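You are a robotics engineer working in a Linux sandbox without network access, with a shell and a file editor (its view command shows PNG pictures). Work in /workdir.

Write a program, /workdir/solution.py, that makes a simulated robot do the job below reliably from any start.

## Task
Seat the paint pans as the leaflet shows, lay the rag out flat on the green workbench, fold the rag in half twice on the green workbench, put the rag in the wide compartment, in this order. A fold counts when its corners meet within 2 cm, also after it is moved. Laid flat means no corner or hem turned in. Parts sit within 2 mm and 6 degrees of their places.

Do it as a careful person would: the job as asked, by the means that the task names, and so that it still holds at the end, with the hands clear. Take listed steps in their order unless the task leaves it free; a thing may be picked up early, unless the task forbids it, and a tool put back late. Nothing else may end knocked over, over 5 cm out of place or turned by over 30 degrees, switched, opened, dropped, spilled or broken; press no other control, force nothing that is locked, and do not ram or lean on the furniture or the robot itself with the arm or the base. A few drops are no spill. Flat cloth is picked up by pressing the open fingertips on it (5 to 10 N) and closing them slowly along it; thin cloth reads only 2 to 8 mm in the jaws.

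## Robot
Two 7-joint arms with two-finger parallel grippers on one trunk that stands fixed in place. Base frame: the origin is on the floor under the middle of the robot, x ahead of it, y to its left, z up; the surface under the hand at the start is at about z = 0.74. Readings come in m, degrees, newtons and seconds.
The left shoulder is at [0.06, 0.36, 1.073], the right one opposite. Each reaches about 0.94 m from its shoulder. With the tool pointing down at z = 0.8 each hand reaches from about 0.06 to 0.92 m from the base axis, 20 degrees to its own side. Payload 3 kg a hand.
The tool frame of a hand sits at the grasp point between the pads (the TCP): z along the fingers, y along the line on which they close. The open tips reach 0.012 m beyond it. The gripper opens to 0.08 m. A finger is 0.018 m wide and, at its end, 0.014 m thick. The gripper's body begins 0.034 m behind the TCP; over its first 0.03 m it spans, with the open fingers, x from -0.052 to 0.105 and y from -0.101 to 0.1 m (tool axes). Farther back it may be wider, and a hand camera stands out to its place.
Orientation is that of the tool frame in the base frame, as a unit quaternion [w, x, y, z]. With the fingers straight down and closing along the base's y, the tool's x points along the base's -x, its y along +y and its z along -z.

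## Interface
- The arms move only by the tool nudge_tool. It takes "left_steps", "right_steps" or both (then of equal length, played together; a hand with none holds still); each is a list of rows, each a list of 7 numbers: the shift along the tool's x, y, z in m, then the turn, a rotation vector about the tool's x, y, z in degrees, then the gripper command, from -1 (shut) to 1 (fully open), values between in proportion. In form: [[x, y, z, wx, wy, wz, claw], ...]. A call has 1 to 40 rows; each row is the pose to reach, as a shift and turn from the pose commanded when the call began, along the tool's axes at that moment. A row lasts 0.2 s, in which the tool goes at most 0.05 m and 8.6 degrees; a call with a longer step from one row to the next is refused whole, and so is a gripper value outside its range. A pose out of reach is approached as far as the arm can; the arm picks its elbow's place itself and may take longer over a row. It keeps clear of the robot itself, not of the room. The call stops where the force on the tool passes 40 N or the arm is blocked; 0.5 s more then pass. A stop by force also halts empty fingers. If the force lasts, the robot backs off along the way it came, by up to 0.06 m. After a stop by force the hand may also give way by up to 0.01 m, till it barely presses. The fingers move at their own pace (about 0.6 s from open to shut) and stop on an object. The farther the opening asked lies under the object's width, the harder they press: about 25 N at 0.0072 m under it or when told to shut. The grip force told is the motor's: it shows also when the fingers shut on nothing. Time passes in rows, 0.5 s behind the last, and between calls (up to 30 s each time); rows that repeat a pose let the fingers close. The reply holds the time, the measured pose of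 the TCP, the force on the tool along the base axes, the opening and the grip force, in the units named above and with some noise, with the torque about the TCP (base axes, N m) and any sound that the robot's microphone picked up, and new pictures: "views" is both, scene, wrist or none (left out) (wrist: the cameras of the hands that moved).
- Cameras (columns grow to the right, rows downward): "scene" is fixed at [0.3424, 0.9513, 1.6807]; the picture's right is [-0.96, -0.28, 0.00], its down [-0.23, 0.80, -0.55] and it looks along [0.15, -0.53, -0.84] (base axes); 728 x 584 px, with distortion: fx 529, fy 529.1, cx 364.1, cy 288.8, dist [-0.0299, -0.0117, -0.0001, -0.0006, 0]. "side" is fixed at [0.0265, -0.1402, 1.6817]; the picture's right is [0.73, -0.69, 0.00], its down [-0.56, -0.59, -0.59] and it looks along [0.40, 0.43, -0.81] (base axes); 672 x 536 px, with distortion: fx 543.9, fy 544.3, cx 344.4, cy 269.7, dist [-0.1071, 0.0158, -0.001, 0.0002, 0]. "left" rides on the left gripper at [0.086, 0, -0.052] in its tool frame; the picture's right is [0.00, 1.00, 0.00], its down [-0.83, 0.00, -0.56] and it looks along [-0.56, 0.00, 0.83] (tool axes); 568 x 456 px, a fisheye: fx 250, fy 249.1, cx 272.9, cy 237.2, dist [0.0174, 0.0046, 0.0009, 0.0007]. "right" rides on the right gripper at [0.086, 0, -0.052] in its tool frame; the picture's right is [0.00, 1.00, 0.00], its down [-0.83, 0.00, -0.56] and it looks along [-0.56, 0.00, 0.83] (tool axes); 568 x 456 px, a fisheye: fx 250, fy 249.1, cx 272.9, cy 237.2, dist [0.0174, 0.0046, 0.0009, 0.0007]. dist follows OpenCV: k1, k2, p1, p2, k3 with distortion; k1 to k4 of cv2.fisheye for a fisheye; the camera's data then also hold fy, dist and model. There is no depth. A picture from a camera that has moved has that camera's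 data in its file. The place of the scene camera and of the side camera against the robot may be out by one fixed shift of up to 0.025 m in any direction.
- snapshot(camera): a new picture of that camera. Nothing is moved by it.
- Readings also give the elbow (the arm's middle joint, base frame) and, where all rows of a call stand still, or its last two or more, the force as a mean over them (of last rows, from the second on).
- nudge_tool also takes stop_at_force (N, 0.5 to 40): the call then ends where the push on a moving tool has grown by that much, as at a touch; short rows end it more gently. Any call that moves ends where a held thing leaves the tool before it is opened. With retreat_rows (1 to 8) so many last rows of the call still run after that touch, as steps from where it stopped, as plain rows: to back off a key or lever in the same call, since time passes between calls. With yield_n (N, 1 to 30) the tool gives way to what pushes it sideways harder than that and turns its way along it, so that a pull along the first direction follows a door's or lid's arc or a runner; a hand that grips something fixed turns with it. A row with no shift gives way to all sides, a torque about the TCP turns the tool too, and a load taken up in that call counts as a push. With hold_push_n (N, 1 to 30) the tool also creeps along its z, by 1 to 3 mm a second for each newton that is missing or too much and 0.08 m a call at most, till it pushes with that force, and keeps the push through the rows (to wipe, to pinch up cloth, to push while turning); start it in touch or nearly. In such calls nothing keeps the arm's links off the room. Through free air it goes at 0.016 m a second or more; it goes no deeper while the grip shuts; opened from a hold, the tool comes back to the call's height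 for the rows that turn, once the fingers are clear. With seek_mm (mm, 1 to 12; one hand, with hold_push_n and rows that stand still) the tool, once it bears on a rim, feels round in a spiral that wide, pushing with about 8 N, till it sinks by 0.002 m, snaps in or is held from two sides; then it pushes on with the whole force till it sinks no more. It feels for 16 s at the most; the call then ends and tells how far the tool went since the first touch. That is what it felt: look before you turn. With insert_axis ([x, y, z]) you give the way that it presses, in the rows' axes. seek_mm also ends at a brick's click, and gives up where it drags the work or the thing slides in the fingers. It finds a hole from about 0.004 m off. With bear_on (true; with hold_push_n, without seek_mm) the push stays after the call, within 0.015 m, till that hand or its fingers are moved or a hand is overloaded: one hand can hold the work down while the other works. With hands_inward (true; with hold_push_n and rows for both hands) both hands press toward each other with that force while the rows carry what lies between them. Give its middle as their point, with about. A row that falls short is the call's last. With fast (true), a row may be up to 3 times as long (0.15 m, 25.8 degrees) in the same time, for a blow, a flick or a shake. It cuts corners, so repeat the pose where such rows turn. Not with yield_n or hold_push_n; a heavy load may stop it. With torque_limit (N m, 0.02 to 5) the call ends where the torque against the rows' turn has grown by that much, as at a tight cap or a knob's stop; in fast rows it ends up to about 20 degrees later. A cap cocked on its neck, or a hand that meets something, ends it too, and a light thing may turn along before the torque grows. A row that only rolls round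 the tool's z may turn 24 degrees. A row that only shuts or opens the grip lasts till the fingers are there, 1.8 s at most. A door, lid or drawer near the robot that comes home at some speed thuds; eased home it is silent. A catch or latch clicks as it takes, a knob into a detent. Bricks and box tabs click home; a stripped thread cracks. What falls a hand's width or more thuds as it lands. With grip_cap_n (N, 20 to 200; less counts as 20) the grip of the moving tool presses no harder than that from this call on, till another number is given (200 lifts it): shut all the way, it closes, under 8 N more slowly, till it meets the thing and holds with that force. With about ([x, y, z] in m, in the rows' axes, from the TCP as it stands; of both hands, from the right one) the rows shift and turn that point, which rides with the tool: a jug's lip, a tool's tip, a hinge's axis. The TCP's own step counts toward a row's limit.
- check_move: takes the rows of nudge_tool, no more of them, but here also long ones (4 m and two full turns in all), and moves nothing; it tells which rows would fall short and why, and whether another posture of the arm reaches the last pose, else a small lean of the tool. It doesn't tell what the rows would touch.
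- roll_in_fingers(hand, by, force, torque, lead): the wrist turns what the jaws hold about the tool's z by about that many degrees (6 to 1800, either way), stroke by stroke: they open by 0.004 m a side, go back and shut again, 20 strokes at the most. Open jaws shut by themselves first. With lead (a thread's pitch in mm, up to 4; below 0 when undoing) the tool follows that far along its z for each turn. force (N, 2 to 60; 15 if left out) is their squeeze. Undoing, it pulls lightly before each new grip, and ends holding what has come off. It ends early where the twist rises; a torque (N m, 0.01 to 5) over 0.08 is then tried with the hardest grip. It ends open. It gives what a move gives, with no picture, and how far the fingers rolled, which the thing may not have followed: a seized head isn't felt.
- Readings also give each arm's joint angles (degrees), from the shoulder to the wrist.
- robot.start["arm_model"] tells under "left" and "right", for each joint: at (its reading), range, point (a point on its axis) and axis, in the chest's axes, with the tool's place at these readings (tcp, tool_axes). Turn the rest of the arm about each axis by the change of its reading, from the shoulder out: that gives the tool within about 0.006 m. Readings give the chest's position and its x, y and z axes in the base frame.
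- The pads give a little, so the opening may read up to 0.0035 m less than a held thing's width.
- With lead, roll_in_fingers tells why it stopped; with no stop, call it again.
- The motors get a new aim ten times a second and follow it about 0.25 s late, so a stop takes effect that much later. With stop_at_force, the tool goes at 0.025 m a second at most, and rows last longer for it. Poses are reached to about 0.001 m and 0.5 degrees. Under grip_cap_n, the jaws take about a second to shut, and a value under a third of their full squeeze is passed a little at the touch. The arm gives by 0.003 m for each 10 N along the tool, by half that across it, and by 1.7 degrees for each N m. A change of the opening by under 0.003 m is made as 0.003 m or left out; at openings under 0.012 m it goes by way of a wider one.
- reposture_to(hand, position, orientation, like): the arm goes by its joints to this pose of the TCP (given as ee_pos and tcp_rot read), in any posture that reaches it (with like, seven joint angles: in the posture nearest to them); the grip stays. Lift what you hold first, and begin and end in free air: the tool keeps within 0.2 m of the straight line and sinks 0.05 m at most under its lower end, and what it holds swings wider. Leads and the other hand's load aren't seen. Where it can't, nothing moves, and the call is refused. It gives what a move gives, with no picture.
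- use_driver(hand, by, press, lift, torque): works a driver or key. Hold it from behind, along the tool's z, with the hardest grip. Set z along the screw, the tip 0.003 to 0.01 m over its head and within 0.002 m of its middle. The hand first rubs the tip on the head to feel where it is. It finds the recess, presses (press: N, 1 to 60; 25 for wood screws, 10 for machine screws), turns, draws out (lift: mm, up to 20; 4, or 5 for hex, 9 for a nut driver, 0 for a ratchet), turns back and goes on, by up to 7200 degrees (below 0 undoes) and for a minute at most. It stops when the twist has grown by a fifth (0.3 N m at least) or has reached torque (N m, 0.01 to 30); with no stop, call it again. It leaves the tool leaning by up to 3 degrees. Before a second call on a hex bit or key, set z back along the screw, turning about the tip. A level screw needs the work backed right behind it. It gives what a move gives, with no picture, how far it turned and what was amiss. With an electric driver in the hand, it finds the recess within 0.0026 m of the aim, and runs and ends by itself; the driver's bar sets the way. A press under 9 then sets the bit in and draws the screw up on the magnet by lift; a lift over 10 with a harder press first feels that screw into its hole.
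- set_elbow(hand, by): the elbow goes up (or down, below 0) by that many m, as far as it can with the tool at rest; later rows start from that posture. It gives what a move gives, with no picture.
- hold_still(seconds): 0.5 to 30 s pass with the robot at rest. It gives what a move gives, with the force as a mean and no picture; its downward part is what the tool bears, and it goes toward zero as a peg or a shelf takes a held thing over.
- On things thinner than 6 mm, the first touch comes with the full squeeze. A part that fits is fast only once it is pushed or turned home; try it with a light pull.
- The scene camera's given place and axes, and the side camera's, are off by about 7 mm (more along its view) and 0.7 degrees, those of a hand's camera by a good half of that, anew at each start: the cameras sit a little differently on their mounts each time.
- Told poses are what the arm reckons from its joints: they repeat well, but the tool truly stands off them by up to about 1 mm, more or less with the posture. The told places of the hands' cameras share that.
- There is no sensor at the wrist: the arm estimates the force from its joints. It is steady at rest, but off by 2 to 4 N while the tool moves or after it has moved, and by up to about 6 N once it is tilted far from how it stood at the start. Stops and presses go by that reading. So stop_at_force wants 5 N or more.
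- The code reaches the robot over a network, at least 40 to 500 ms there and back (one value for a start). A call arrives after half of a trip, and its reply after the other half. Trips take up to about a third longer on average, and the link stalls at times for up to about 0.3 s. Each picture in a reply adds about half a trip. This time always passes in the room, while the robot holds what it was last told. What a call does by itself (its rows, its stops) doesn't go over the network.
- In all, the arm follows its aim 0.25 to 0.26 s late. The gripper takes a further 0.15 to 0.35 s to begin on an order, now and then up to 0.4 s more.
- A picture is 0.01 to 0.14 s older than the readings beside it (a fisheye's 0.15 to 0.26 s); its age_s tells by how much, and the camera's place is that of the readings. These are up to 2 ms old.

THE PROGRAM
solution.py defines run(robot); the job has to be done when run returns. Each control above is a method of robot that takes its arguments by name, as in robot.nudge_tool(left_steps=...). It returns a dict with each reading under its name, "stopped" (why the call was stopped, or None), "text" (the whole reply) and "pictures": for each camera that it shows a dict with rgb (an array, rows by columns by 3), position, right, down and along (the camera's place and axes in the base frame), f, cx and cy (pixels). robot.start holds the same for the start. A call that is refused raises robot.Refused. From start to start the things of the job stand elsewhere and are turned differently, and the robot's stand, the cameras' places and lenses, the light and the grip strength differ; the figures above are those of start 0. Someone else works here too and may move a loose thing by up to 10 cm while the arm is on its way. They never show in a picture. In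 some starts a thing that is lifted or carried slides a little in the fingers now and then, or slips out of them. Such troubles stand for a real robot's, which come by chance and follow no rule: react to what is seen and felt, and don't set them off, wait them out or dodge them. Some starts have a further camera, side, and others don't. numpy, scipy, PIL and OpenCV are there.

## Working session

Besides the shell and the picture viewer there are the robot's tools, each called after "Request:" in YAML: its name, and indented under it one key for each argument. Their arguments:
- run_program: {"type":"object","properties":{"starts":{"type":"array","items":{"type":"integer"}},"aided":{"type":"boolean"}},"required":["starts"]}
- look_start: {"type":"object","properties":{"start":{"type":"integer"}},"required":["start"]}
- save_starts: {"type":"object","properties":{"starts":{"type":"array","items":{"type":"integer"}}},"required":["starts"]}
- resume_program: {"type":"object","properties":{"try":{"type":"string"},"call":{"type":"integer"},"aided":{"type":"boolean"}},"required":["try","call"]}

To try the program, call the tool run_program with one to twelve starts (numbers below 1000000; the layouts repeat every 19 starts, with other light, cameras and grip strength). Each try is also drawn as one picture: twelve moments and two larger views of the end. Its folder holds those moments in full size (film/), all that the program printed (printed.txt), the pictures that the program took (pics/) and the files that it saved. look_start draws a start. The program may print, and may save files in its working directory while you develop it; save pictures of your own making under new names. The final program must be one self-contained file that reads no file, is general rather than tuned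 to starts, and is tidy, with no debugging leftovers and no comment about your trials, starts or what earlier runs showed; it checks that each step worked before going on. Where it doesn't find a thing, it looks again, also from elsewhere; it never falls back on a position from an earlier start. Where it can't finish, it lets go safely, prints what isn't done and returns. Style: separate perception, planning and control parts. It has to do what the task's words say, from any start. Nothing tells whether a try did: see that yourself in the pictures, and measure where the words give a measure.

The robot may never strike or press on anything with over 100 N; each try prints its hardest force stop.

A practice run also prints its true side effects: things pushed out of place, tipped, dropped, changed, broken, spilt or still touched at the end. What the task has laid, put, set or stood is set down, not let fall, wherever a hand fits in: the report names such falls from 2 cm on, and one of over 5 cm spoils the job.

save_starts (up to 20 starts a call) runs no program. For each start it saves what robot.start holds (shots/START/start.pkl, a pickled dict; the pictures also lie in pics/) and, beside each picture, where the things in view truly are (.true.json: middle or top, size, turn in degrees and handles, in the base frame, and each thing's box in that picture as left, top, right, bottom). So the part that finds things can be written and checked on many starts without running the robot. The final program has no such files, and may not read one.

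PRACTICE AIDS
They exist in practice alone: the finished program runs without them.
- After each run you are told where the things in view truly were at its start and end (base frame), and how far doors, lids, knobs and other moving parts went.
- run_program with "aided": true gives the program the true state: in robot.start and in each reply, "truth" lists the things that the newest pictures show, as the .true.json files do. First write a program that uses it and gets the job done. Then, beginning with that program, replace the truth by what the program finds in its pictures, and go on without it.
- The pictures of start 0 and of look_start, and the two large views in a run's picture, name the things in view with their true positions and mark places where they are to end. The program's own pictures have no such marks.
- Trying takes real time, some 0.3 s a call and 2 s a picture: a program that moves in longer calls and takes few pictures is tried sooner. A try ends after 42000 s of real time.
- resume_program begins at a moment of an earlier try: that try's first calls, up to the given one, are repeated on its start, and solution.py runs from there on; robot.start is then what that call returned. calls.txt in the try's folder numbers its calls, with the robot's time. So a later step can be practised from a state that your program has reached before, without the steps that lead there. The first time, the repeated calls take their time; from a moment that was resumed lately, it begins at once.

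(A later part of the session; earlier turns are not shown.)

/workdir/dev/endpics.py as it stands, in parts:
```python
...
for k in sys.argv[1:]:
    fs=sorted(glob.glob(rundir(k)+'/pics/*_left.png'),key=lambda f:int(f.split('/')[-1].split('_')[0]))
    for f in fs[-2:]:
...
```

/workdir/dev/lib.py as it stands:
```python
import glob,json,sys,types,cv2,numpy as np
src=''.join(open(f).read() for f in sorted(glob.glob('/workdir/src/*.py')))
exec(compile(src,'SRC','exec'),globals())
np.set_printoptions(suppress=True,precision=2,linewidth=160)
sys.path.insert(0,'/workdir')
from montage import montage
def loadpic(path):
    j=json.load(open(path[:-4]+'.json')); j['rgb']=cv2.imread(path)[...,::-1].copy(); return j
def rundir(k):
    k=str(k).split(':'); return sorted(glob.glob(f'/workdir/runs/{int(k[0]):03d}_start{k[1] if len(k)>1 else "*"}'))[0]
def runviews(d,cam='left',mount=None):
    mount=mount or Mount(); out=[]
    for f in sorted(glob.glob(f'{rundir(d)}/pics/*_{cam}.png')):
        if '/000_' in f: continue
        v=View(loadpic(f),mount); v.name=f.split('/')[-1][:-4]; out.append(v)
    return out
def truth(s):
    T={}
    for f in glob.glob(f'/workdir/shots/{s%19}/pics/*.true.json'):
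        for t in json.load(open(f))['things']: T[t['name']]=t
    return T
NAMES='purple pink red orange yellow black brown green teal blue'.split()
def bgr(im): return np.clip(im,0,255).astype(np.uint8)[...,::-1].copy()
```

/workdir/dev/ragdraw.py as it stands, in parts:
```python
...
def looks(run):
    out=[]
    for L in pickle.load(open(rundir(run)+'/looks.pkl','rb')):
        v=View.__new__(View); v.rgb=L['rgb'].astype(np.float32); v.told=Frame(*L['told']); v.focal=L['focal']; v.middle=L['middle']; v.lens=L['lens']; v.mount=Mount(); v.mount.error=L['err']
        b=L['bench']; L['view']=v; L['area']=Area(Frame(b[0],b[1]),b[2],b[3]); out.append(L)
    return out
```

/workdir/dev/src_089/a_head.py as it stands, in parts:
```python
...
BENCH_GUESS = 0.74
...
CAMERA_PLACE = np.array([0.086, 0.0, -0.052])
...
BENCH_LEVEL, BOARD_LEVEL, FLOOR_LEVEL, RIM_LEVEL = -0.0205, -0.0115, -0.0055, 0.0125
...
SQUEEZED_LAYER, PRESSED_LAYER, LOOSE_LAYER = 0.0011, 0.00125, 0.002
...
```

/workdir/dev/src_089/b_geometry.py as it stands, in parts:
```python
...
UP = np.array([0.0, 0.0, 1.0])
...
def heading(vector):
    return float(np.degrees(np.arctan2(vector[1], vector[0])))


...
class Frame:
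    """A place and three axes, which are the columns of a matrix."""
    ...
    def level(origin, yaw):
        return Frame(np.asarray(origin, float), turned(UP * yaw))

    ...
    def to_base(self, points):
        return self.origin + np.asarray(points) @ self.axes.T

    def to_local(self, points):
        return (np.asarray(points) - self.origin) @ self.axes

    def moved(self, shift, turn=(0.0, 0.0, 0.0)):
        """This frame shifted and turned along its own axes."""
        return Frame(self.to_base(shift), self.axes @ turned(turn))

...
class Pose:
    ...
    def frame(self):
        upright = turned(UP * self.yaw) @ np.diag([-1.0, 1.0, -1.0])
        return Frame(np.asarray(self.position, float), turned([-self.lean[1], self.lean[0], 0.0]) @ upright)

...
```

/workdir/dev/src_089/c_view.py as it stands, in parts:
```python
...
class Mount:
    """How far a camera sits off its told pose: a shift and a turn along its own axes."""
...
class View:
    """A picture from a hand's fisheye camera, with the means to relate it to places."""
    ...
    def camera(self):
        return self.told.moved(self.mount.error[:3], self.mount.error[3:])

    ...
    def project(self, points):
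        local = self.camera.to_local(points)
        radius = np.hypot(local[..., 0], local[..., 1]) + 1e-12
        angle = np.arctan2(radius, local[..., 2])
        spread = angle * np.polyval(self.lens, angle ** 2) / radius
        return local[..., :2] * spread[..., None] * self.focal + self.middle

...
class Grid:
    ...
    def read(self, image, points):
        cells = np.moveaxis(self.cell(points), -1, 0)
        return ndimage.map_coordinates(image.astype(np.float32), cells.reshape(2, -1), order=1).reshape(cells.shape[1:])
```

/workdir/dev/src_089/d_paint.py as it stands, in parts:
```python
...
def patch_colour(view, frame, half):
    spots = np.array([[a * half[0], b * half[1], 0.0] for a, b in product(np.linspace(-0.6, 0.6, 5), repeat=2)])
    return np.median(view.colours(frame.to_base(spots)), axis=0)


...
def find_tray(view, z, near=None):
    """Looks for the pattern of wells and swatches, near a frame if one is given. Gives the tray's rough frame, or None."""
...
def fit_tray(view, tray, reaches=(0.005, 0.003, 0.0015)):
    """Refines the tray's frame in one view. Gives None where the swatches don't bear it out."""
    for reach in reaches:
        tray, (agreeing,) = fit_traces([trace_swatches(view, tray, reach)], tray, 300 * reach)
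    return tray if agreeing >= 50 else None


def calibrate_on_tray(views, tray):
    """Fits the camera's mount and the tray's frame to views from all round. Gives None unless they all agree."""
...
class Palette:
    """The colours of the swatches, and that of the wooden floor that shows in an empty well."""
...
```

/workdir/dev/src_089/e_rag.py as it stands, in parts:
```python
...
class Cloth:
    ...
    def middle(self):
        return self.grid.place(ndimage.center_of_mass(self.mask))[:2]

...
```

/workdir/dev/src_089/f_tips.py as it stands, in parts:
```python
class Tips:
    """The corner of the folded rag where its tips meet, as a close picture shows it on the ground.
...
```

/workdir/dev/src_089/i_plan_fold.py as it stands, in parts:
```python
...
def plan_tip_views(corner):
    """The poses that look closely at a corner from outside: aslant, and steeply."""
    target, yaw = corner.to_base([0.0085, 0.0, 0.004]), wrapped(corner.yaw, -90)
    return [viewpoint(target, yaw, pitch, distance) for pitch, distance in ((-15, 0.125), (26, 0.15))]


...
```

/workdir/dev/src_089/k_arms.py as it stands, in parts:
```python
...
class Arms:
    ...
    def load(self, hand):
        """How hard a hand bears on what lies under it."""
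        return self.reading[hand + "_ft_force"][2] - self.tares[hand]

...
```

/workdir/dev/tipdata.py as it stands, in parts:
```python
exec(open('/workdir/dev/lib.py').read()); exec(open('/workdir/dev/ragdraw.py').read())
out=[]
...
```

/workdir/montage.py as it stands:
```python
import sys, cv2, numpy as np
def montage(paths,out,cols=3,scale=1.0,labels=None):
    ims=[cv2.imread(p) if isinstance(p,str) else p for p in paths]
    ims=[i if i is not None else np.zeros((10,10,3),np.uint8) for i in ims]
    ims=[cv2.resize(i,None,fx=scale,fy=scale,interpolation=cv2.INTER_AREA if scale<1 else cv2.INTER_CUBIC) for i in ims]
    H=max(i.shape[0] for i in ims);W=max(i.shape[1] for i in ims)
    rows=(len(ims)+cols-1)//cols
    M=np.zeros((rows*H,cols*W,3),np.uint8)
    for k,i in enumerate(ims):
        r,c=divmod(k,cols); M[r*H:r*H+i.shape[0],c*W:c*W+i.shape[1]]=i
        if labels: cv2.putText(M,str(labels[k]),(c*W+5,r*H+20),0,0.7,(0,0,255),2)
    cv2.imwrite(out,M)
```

View /workdir/v/a.png

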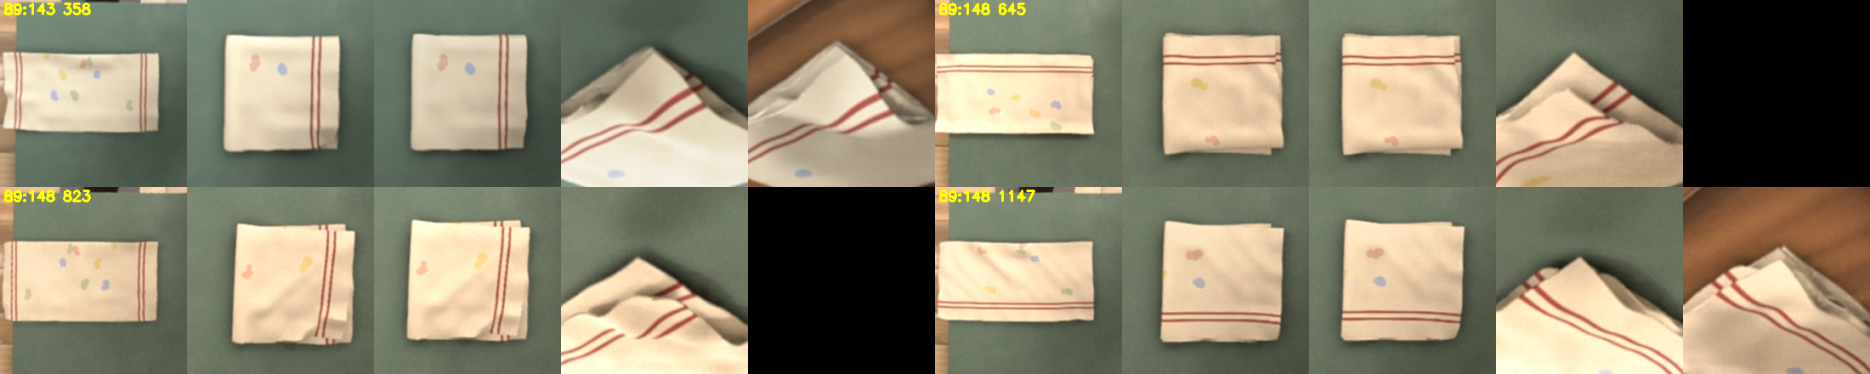

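```bash
cd /workdir; cat > /tmp/expo.py <<'E'
exec(open('/workdir/dev/lib.py').read())
for s in range(140,152):
    fs=sorted(glob.glob(rundir(f'89:{s}')+'/pics/*_left.png'),key=lambda f:int(f.split('/')[-1].split('_')[0]))[1:]
    m=Mount()
    V=[View(loadpic(f),m) for f in fs[:5]]
    r=find_tray(V[0],BENCH_GUESS-BENCH_LEVEL); t=fit_tray(V[0],r,(0.005,0.003))
    tray=calibrate_on_tray(V,t); P=Palette(V[1:],tray)
    white=[patch_colour(v,tray.moved([0.028,0,0]),np.array([0.008,0.08])).mean() for v in V]
    print(s,'white',np.round(white),'body',[round(float(np.median(v.rgb[440:452,200:350].mean(-1)))) for v in V],'p99',[round(float(np.percentile(v.rgb.min(-1),98))) for v in V],'yellow',P.swatches[4],'pink',P.swatches[1])
E
python /tmp/expo.py
```

```text
140 white [190. 202. 163. 199. 197.] body [219, 151, 178, 206, 167] p99 [234, 199, 213, 216, 190] yellow [222.59 172.22  23.81] pink [182.56  86.69 113.35]
141 white [176. 190. 156. 157. 170.] body [216, 161, 193, 163, 172] p99 [228, 205, 207, 180, 189] yellow [192.48 151.75  21.65] pink [164.21  77.83 102.01]
142 white [184. 200. 154. 186. 189.] body [195, 148, 168, 167, 140] p99 [231, 212, 203, 206, 190] yellow [201.71 165.8   27.66] pink [157.83  78.87 108.85]
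143 white [200. 200. 164. 196. 198.] body [235, 158, 180, 200, 170] p99 [245, 197, 218, 217, 199] yellow [222.09 177.23  24.2 ] pink [175.31  85.19 111.65]
144 white [151. 196. 155. 186. 208.] body [175, 145, 170, 188, 171] p99 [198, 199, 204, 202, 205] yellow [213.6  169.14  24.01] pink [192.73  94.71 126.93]
145 white [ 97. 114.  94. 104. 110.] body [87, 58, 62, 44, 76] p99 [119, 116, 123, 112, 108] yellow [101.95  81.92   7.3 ] pink [98.43 46.75 64.24]
146 white [202. 215. 184. 216. 217.] body [251, 182, 225, 235, 200] p99 [255, 215, 254, 244, 217] yellow [246.17 194.94  28.44] pink [199.08  96.53 125.69]
147 white [169. 211. 143. 192. 202.] body [191, 157, 160, 187, 160] p99 [208, 218, 188, 215, 206] yellow [205.4  168.96  28.41] pink [170.64  86.84 117.12]
148 white [202. 207. 171. 212. 201.] body [231, 154, 187, 201, 160] p99 [230, 190, 204, 212, 186] yellow [241.87 180.37  24.71] pink [197.95  91.07 112.12]
149 white [182. 212. 159. 220. 224.] body [204, 153, 166, 214, 173] p99 [218, 213, 205, 231, 226] yellow [229.58 183.29  28.67] pink [203.93 100.49 133.32]
150 white [156. 190. 149. 189. 179.] body [195, 147, 177, 195, 153] p99 [208, 194, 201, 208, 179] yellow [207.44 167.82  23.95] pink [158.76  77.96 107.76]
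151 white [156. 206. 153. 184. 193.] body [153, 134, 147, 152, 138] p99 [190, 217, 201, 201, 197] yellow [196.15 160.13  25.5 ] pink [162.21  80.73 109.92]
```

```bash
cd /workdir; for d in runs/089_*; do echo $d $(stat -c %y $d/printed.txt | cut -c12-19) $(stat -c %y $d/pics/000_left.png | cut -c12-19) $(tail -1 $d/calls.txt | cut -c1-60); done; for d in runs/086_*; do echo $d $(stat -c %y $d/printed.txt | cut -c12-19)  $(tail -1 $d/calls.txt | cut -c1-60); done; ls runs/089_start143/pics/*left.png | sed 's/.*\///;s/_left.png//' | sort -n | tail -22 | tr '\n' ' '; nproc; df -h /workdir | tail -1
```

```text
runs/089_start140 12:49:25 00:00:00 379 821.2 s nudge_tool
runs/089_start141 13:06:50 00:00:00 609 1433.0 s nudge_tool
runs/089_start142 14:18:24 00:00:00 1743 4317.8 s nudge_tool
runs/089_start143 12:46:49 00:00:00 355 672.4 s nudge_tool
runs/089_start144 13:23:28 00:00:00 824 2091.9 s nudge_tool
runs/089_start145 12:43:52 00:00:00 513 832.2 s nudge_tool
runs/089_start146 12:50:04 00:00:00 383 833.2 s nudge_tool
runs/089_start147 12:49:55 00:00:00 385 856.1 s nudge_tool
runs/089_start148 13:31:36 00:00:00 1112 2600.1 s nudge_tool
runs/089_start149 15:05:02 00:00:00 2564 5984.5 s nudge_tool
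runs/089_start150 12:48:48 00:00:00 403 752.4 s nudge_tool
runs/089_start151 12:55:35 00:00:00 487 1021.9 s nudge_tool
runs/086_start128 04:25:36 840 2002.8 s nudge_tool
runs/086_start129 04:16:08 682 1564.2 s nudge_tool
runs/086_start130 04:06:49 516 1239.8 s nudge_tool
runs/086_start131 07:26:55 2583 6786.6 s nudge_tool
runs/086_start132 04:00:40 487 1035.0 s nudge_tool
runs/086_start133 03:59:19 481 1037.6 s nudge_tool
runs/086_start134 04:03:16 566 1148.1 s nudge_tool
runs/086_start135 04:05:38 574 1245.9 s nudge_tool
runs/086_start136 04:08:52 573 1392.3 s nudge_tool
runs/086_start137 03:49:17 356 697.0 s nudge_tool
runs/086_start138 05:18:18 1388 3385.5 s nudge_tool
runs/086_start139 04:39:09 880 2210.3 s nudge_tool
255 258 260 262 279 281 298 315 317 330 332 344 352 358 364 366 368 370 380 395 397 399 2
/dev/vda        252G  4.2G   77G   6% /
```

```bash
cd /workdir; cat > /tmp/m143.py <<'E'
exec(open('/workdir/dev/lib.py').read())
fs=sorted(glob.glob(rundir('89:143')+'/pics/*_left.png'),key=lambda f:int(f.split('/')[-1].split('_')[0]))[-18:]
ims=[cv2.imread(f)[90:390,120:440] for f in fs]
montage(ims,'v/a.png',6,1.0,[f.split('/')[-1][:3] for f in fs])
E
python /tmp/m143.py
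```

```text
(no output)
```

View /workdir/v/a.png

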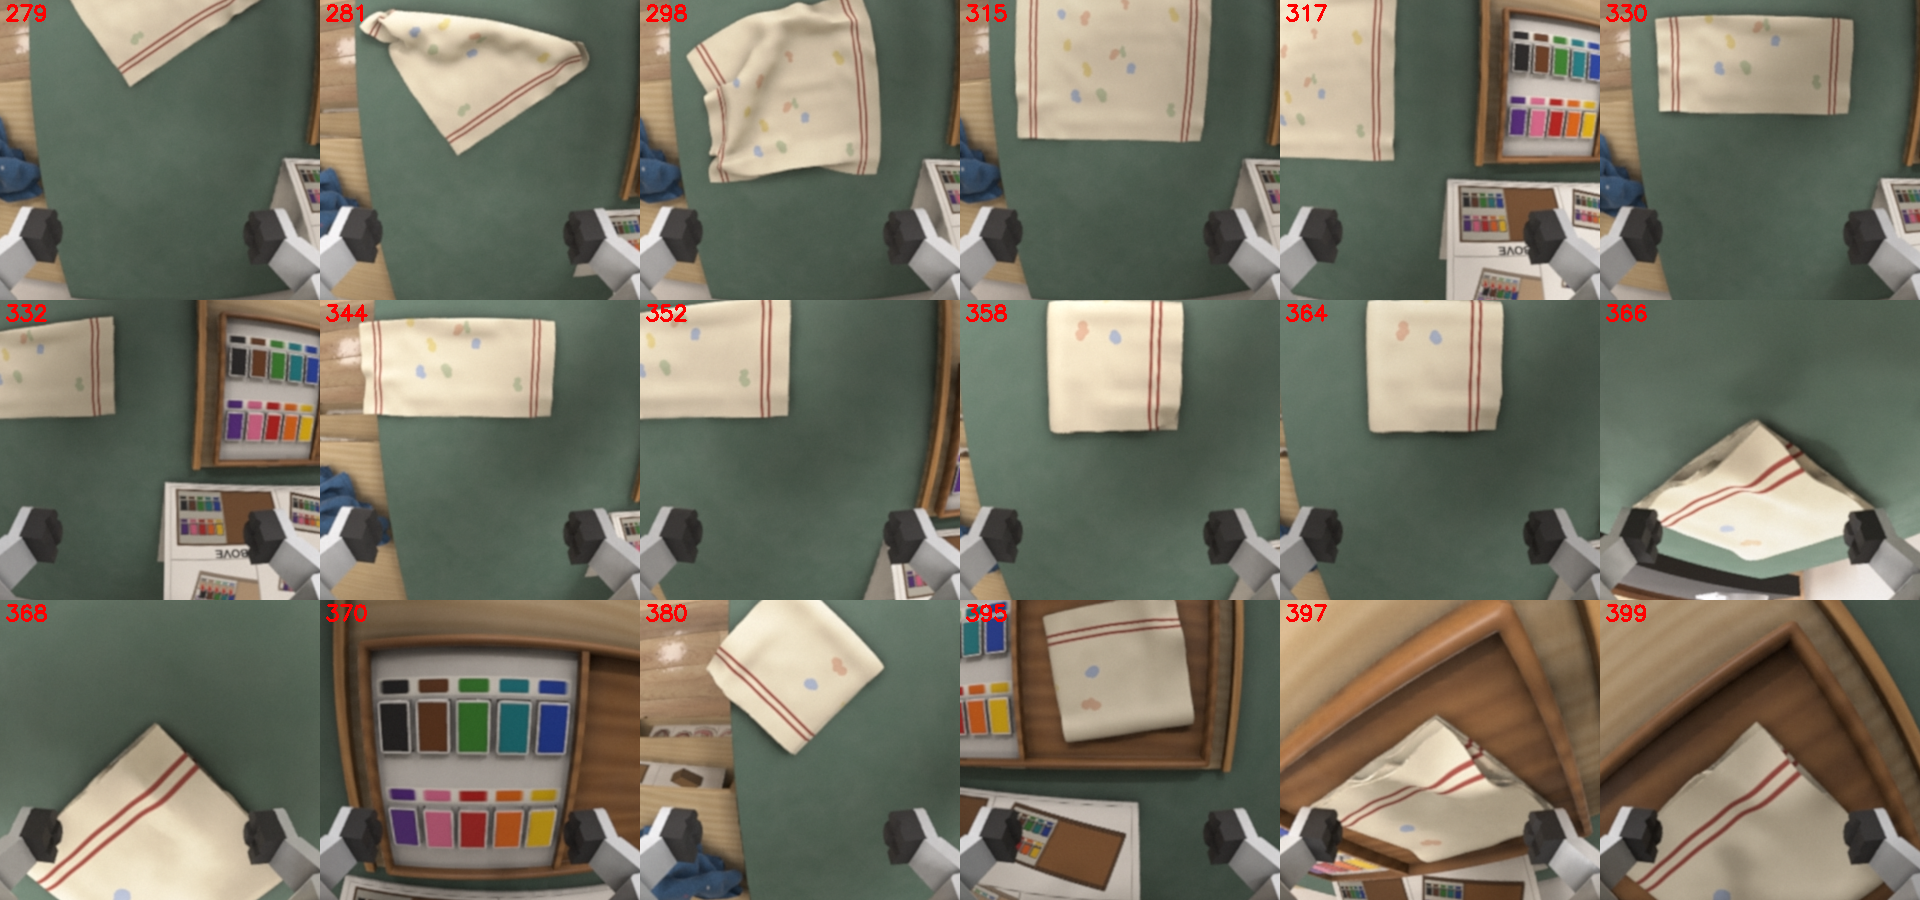

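```bash
cd /workdir; ls -la --time-style=+%H:%M runs/089_start149 | head; ls -t dev/*.py | head -30 | tr '\n' ' '; ls runs/*/looks.pkl | awk -F/ '{print $2}' | tail -60 | tr '\n' ' '
```

```text
total 1672
drwxr-xr-x   4 agent agent    4096 15:06 .
drwxr-xr-x 218 agent agent   12288 12:32 ..
-rw-r--r--   1 agent agent   61895 00:00 calls.txt
drwxr-xr-x   2 agent agent    4096 15:06 film
-rw-r--r--   1 agent agent 1470978 00:00 film.png
drwxr-xr-x   2 agent agent   20480 15:04 pics
-rw-r--r--   1 agent agent     706 15:05 printed.txt
-rw-r--r--   1 agent agent  120971 12:32 solution.py
```

```bash
cd /workdir; python dev/rounds.py 89:149 89:142 89:144 89:141
```

```text
(no output)
```

View /workdir/v/a.png

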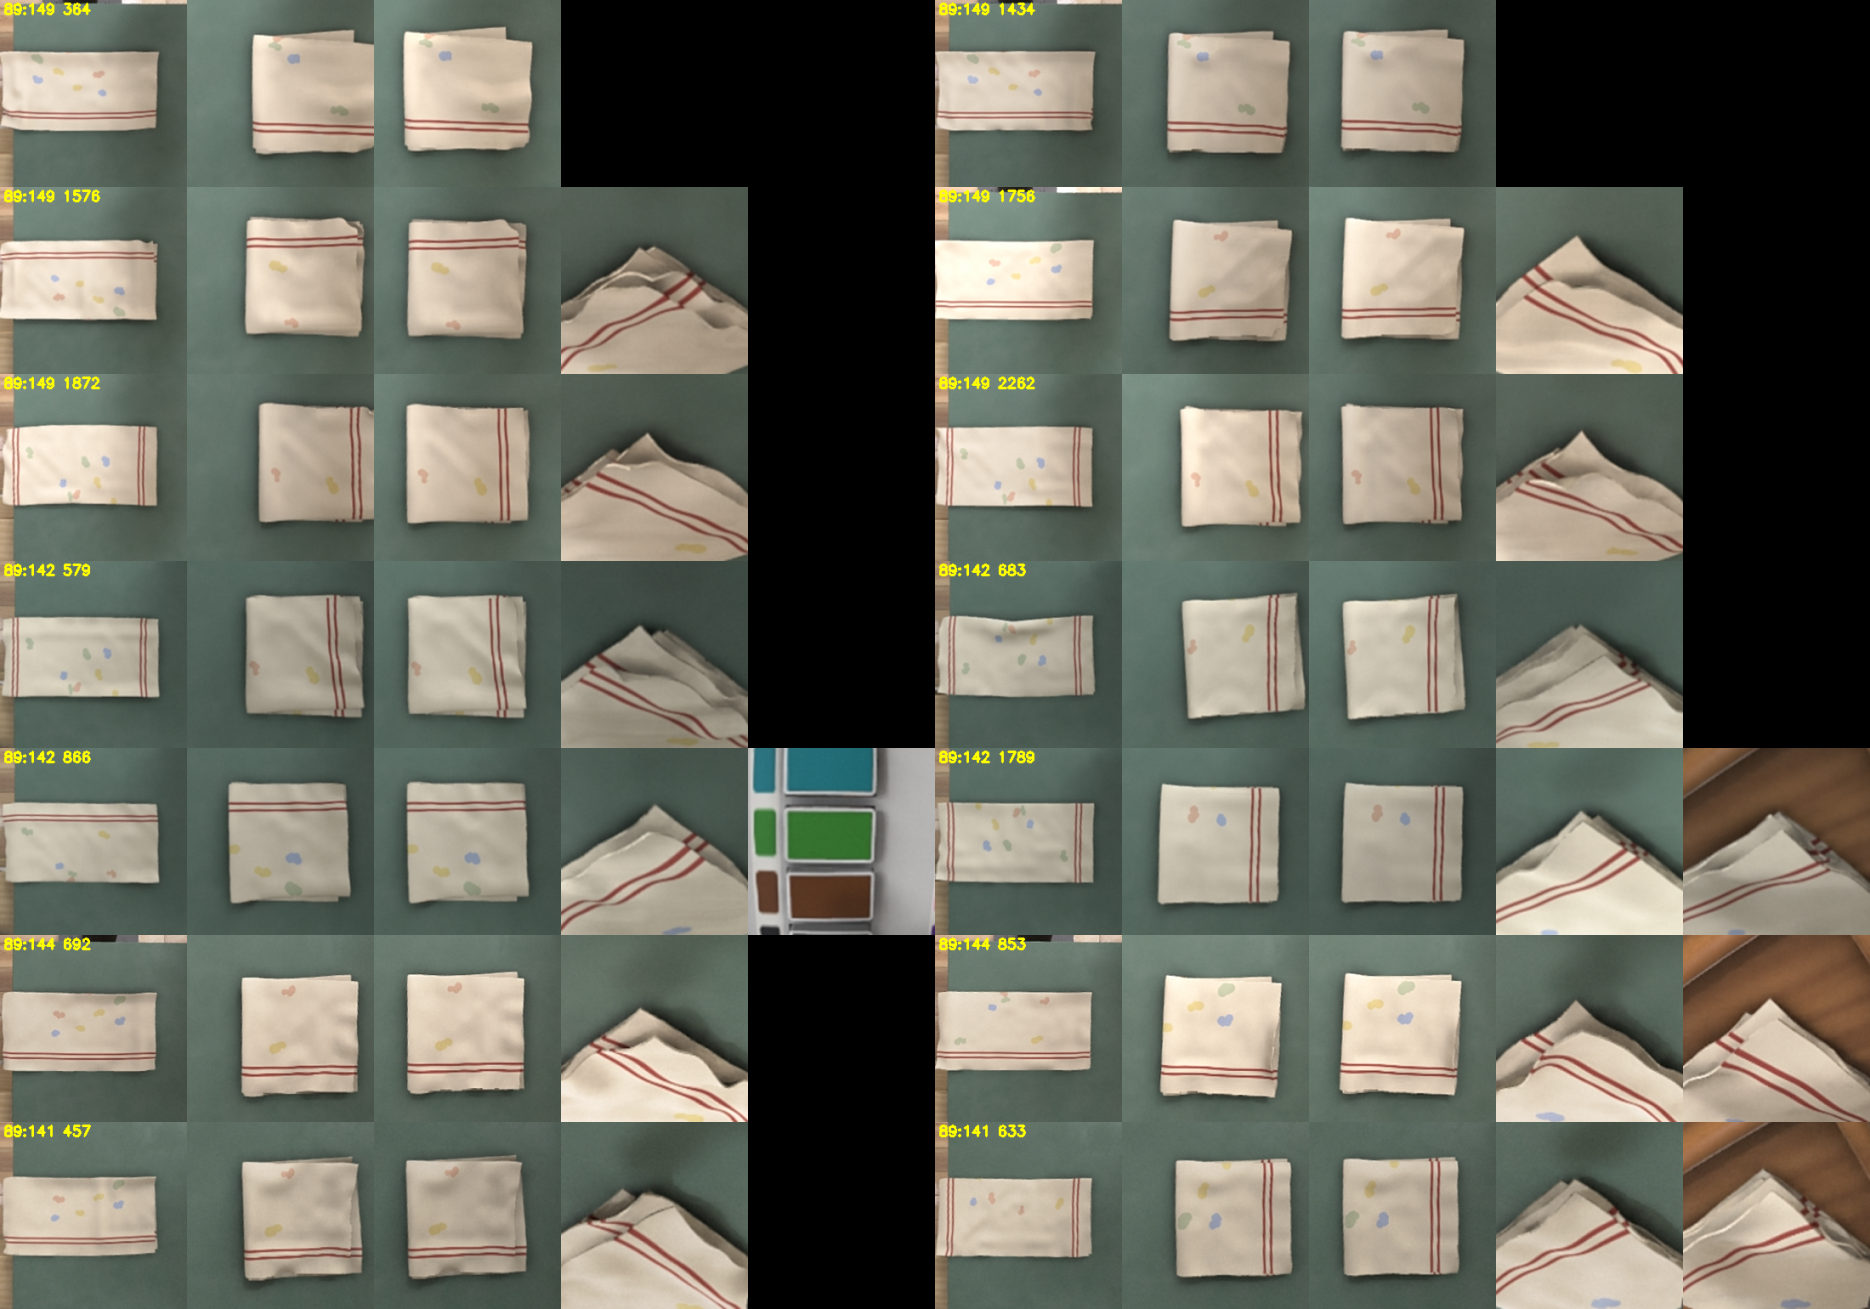

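```bash
cd /workdir; cat dev/tipdata.py dev/hooks_rag.py dev/full_rag.py; cat build.sh; cat dev/gaps.py
```

```text
exec(open('/workdir/dev/lib.py').read()); exec(open('/workdir/dev/ragdraw.py').read())
out=[]
for f in sorted(glob.glob('/workdir/runs/0[5-9]*/looks.pkl')):
    run,s=f.split('/')[-2].split('_start')
    if int(run)<59: continue
    try: Ls=looks(f'{int(run)}:{s}')
    except Exception as e: continue
    i=0
    while i<len(Ls)-1:
        A,B=Ls[i],Ls[i+1]
        if A['tag'] in('close','padc') and B['tag']==A['tag'] and 'corner' in A and A['truth'][0] is not None:
            corner=Frame(*A['corner']).moved([0,0,0],UP*(0 if A.get('diag') else 45))
            P=[L for L in Ls[:i] if L['layers']==4][-1]; c=Cloth(P['view'],P['area'],4,paleness if P['tag']=='== stowed' else warmth)
            q=c.quad(); k=np.linalg.norm(q-corner.origin[:2],axis=1).argmin(); q=np.roll(q,-k,0)
            out.append(dict(id=f'{run}:{s}',tag=A['tag'],T=corner.to_local(A['truth'][0]),pts=[Tips(L['view'],corner).points for L in (A,B)],eyes=[corner.to_local(L['view'].camera.origin) for L in (A,B)],size=c.size/HALF_SIDE**2,diag=length(q[0]-q[2])))
            i+=2
        else: i+=1
pickle.dump(out,open('/tmp/tipdata.pkl','wb')); print(len(out))
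def _sp(p): return f"{np.round(p.position*1e3).astype(int)} y{p.yaw:.0f}"
def _mm(a): return np.round(np.asarray(a)*1e3).astype(int)
_LOOKS=[]
def _rt():
    t=TRUTH.get('rag'); return (None,None,None) if not t else (np.array(t['own_corners']),t['lies_open'],t['top_z'])
def _cs():
    c=_rt()[0]
    if c is None: return ''
    d=sorted(length(c[i]-c[j]) for i in range(4) for j in range(i)); w=d[1] if d[-1]>.15 else d[-1]
    return 'gap %.0f x %s y %s z %s top %.0f'%(w*1e3,_mm(c[:,0]),_mm(c[:,1]),_mm(c[:,2]-.74),(_rt()[2]-.74)*1e3)
_ci=Cloth.__init__
def _cinit(s,view,area,layers=1,tone=warmth):
    _ci(s,view,area,layers,tone); s.view=view; s.layers=layers
    if tone is paleness: _lk(None,s,tag='== stowed')
Cloth.__init__=_cinit
def _save(c,tag):
    v=c.view; _LOOKS.append(dict(rgb=v.rgb.astype(np.uint8),told=(v.told.origin,v.told.axes),focal=v.focal,middle=v.middle,lens=v.lens,err=v.mount.error,
      bench=(c.area.frame.origin,c.area.frame.axes,c.area.low,c.area.high),truth=_rt(),call=CALLS[0],tag=tag,pinch=[],layers=c.layers))
    _pickle.dump(_LOOKS,open('looks.pkl','wb'))
def _lk(s,c,*a,tag='look'):
    _save(c,tag); t=_rt()
    if c.outline is None: return log(tag,len(_LOOKS)-1,'NONE',_cs())
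    q=c.quad()
    log(tag,len(_LOOKS)-1,'L%d size %.2f'%(c.layers,c.size/.315**2),_mm(np.linalg.norm(q-np.roll(q,1,0),axis=1)),'cut' if c.cut_off else '',
        _cs() if c.layers>1 else 'open %s %s ears %s'%(t[1],t[2],('FLAT' if is_flat(c,0) else 'WORNFLAT' if is_flat(c,1) else 'WHOLE' if is_whole(c,0) else 'OPEN')+' %s z %s'%(_mm(c.gaps(q)),None if t[0] is None else _mm(t[0][:,2]-.74)) if is_open(c) else ''),'t %.0f'%s.arms.reading['clock'] if s else '')
traced(RagWork,'look',_lk)
def _pb(s,poses,*a):
    c=_rt()[0]; s._d=''
    if _LOOKS: _LOOKS[-1]['pinch']=[p.position for p in poses.values()]; _pickle.dump(_LOOKS,open('looks.pkl','wb'))
    if c is not None:
        for p in poses.values():
            d=np.linalg.norm(c[:,:2]-p.position[:2],axis=1); s._d+=' c%d@%.0f'%(d.argmin(),d.min()*1e3)
traced(RagWork,'pinch',lambda s,r,poses,*a: log('  pinch',r,*[f"{h[0]} {_sp(p)} w{s.arms.width(h)*1e3:.1f}" for h,p in poses.items()],s._d),_pb)
traced(RagWork,'tamp',None,lambda s,*a: log('  tamp'))
traced(RagWork,'fetch',None,lambda s,*a: log('== FETCH'))
traced(RagWork,'lay_by_one',None,lambda s,p: log('  LAY BY ONE',s.holding()))
traced(RagWork,'slide',None,lambda s,d: log('  slide',_mm(d.pivot[:2]),_mm(d.goal[:2]),'%.0f'%d.turn))
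traced(RagWork,'take',lambda s,r,g,n: log('  take',r,g.hand,_mm(g.frame.origin[:2]),'yaw %.1f lean %.0f'%(g.frame.yaw,g.lean),'w %.1f'%(s.arms.width(g.hand)*1e3)))
traced(RagWork,'carry',lambda s,r,p: r or any(s.arms.openings[h] for h in p) or log('  LOST',[round(s.arms.width(h)*1e3,1) for h in p]))
traced(RagWork,'approach',lambda s,r,g: r or log('APPROACH FAILED',[(h,_sp(p),_sp(s.arms.pose(h))) for h,p in g.items()]))
traced(RagWork,'travel',lambda s,r,g,*a: r or log('TRAVEL FAILED',[(h,_sp(p),_sp(s.arms.pose(h))) for h,p in g.items()]))
traced(RagWork,'locate_bench',lambda s,r: log('bench',_mm(s.bench.place(*s.bench.low))))
traced(RagWork,'fold_once',None,lambda s,c,d: log('== flat',np.round(d,1)))
traced(EdgeGrasp,'arc',None,lambda s,f,L,d: log('  arc far %.0f span %.0f'%((s.frame.origin[1]+f)*1e3,L*1e3),_cs()))
traced(Arms,'unwind',lambda s,r,h,p: log('UNWIND',h,s.reading[h+'_joint angles']))
_si=Setback.__init__
Setback.__init__=lambda s,m: (log('== SETBACK',m),_si(s,m))[1]
def _setup(robot):
    robot=_Spy(robot); arms=Arms(robot); w=PanWork(arms,'left')
    arms.go('right',Pose(np.array([.45,-.2,1.02]),0.)); w.locate_tray()
    return arms,w,RagWork(arms,w.board)
def _resume(robot,tray=(.547,.4305,.7605),err=None):
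    robot=_Spy(robot); arms=Arms(robot)
    for h,m in (('left',-70),('right',70)): arms.yaws[h]=m; arms.yaws[h]=arms.pose(h).yaw
    board=Frame.level(tray,0); r=RagWork(arms,board)
    if err is not None: arms.mounts['left'].error=np.array(err)
    r.bench=Area(board.moved([0,BOARD[0][1],BENCH_LEVEL]),np.array([-.262,-.493]),np.array([.548,0])); r.front=max(-.262,.285-tray[0]); r.spot=r.home=r.bench.place(max(.585-tray[0],-.022),-.283)
    return arms,r
_po=plan_opening
def plan_opening(*a):
    p=_po(*a)
    if p: log('  plan','hem' if p.is_hem else 'stretch' if len(p.poses)==2 else 'lone' if p.score<.5 else 'inner','%.2f'%p.score,'out',np.round(p.outward,1))
    return p
_vf=RagWork.view_from
def _vf2(s,p):
    s._v=_vf(s,p); return s._v
RagWork.view_from=_vf2
def _th(s,r,cloth,b):
    T=_rt()[0]
    class C: pass
    c=C(); c.view=s._v; c.area=cloth.area; c.layers=0; _save(c,'other')
    log('  curls est',_mm(r),'true',None if T is None else _mm([T[np.linalg.norm(T[:,:2]-k,axis=1)<.04,2].max(initial=.7)-.74 for k in b]))
traced(RagWork,'tip_heights',_th)
traced(RagWork,'uncurl',None,lambda s,*a: log('  uncurl',a[-1]))
traced(RagWork,'turn_out',None,lambda s,*a: log('  turn out'))
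traced(RagWork,'draw',None,lambda s,*a: log('  draw',s.arms.reading['left_joint angles']))
_tg=RagWork.tip_gap
def _tg2(s,pad,h):
    corner=pad.corner_frame(h); gs=[]; tag='close' if pad.area is not s.bench else 'padc'
    for pose in plan_tip_views(corner):
        class C: pass
        c=C(); c.view=s.view_from(pose); c.area=s.bench; c.layers=0; _save(c,tag)
        _LOOKS[-1].update(corner=(corner.origin,corner.axes),diag=True); _pickle.dump(_LOOKS,open('looks.pkl','wb'))
        gs.append(Tips(c.view,corner).gap)
    log('== tips',tag,_mm(gs),_cs())
    if tag=='close' and _FORCE: _FORCE.pop(); return 1.
    return float(np.hypot(gs[1],max(0,gs[0]-gs[1])))
RagWork.tip_gap=_tg2
_N=[0]; _NCAP=[2]; _lf=RagWork.lay_flat; _FORCE=[]
def _lf2(s):
    _N[0]+=1
    if _N[0]>_NCAP[0]: raise Unfinished('dev cap')
    return _lf(s)
RagWork.lay_flat=_lf2
_lk0=RagWork.look; _LK=[0]; _CAP=[36]
def _lk1(s,*a):
    _LK[0]+=1
    if _LK[0]>_CAP[0]: raise Unfinished('dev cap looks')
    return _lk0(s,*a)
RagWork.look=_lk1
#!/bin/bash
# ./build.sh            -> final solution.py ;  ./build.sh dev/x.py -> with dev hooks
cd /workdir; if [ -z "$1" ]; then cat src/*.py > solution.py; else cat src/*.py dev/dbg.py "$@" > solution.py; fi; python -c "import ast;ast.parse(open('solution.py').read())"
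import numpy as np,sys,ast
for k,c in ast.literal_eval(sys.stdin.read()).items():
    c=np.array(c); d=np.linalg.norm(c[:,None]-c[None],axis=2); d2=np.linalg.norm(c[:,None,:2]-c[None,:,:2],axis=2)
    print(k,round(d.max()*1000,1),'plan',round(d2.max()*1000,1))
```

```bash
cd /workdir; cat > dev/ridge.py <<'E'
exec(open('/workdir/dev/lib.py').read()); exec(open('/workdir/dev/ragdraw.py').read())
import pickle
def pack(v): return dict(rgb=v.rgb.astype(np.uint8),position=v.camera.origin,right=v.camera.axes[:,0],down=v.camera.axes[:,1],along=v.camera.axes[:,2],f=v.focal[0],fy=v.focal[1],cx=v.middle[0],cy=v.middle[1],dist=list(v.lens[3::-1]))
out=[]
for f in sorted(glob.glob('/workdir/runs/0[5-9]*/looks.pkl')):
    run,s=f.split('/')[-2].split('_start')
    if int(run)<59: continue
    try: Ls=looks(f'{int(run)}:{s}')
    except Exception as e: continue
    i=0
    while i<len(Ls)-1:
        A,B=Ls[i],Ls[i+1]
        if A['tag'] in('close','padc') and B['tag']==A['tag'] and 'corner' in A and A['truth'][0] is not None:
            corner=Frame(*A['corner']).moved([0,0,0],UP*(0 if A.get('diag') else 45))
            T=corner.to_local(A['truth'][0])
            out.append(dict(id=f'{run}:{s}',tag=A['tag'],T=T,gap=np.linalg.norm(T[:,None]-T,axis=-1).max(),top=A['truth'][2]-corner.origin[2],views=[pack(L['view']) for L in (A,B)],corner=(corner.origin,corner.axes)))
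            i+=2
        else: i+=1
G={140:17,141:9,142:9,143:63,144:17,146:17,147:10,148:20.5,150:11,151:10}
for s in range(140,152):
    if s==145: continue
    fs=sorted(glob.glob(rundir(f'89:{s}')+'/pics/*_left.png'),key=lambda f:int(f.split('/')[-1].split('_')[0]))[1:]
    m=Mount(); V=[View(loadpic(f),m) for f in fs[:5]]
    r=find_tray(V[0],BENCH_GUESS-BENCH_LEVEL); t=fit_tray(V[0],r,(0.005,0.003)); tray=calibrate_on_tray(V,t)
    J=[json.load(open(f[:-4]+'.json')) for f in fs]
    idx=[i for i in range(40,len(fs)-1) if -0.70<J[i]['along'][2]<-0.6 and J[i]['position'][2]<.87]
    for i in idx:
        a,b=View(loadpic(fs[i]),m),View(loadpic(fs[i+1]),m)
        ax=b.told.origin-a.told.origin; yaw=heading(ax)
        ref=Frame.level(np.zeros(3),yaw); p=plan_tip_views(ref)[0].frame.to_base(CAMERA_PLACE)
        o=a.told.origin-p; box=o[1]>.38
        o[2]=tray.origin[2]+(FLOOR_LEVEL if box else BENCH_LEVEL)+LOOSE_LAYER
        out.append(dict(id=f'89:{s}/{fs[i].split("/")[-1].split("_")[0]}',tag='close' if box else 'padc',T=None,gap=G[s]/1000 if s in G and i>=idx[-2] else np.nan,top=np.nan,views=[pack(a),pack(b)],corner=(o,ref.axes)))
pickle.dump(out,open('/tmp/ridge.pkl','wb')); print(len(out))
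E
time python dev/ridge.py; cat > /tmp/r2.py <<'E'
exec(open('/workdir/dev/lib.py').read())
import pickle
D=pickle.load(open('/tmp/ridge.pkl','rb'))
D=[d for d in D if d['tag']=='close' and d['gap']==d['gap']]
D.sort(key=lambda d:d['gap']); ims=[]; lab=[]
for d in D:
    c=Frame(*d['corner']); a,b=[View(p,Mount()) for p in d['views']]
    ga,gb=Tips(a,c).gap,Tips(b,c).gap; est=np.hypot(gb,max(0,ga-gb))
    u,v=a.project(c.to_base([.02,0,0.004])).astype(int)
    ims.append(cv2.resize(bgr(a.rgb)[v-55:v+50,u-85:u+85],None,fx=1.4,fy=1.4,interpolation=cv2.INTER_CUBIC)); lab.append(f"{d['id'].split(':')[1][:3]} {d['gap']*1e3:.0f} e{est*1e3:.0f}")
montage(ims,'v/a.png',8,1,lab); print(len(D))
E
python /tmp/r2.py
```

```text
142
44
real	0m50.259s
user	0m41.492s
sys	0m1.606s
```

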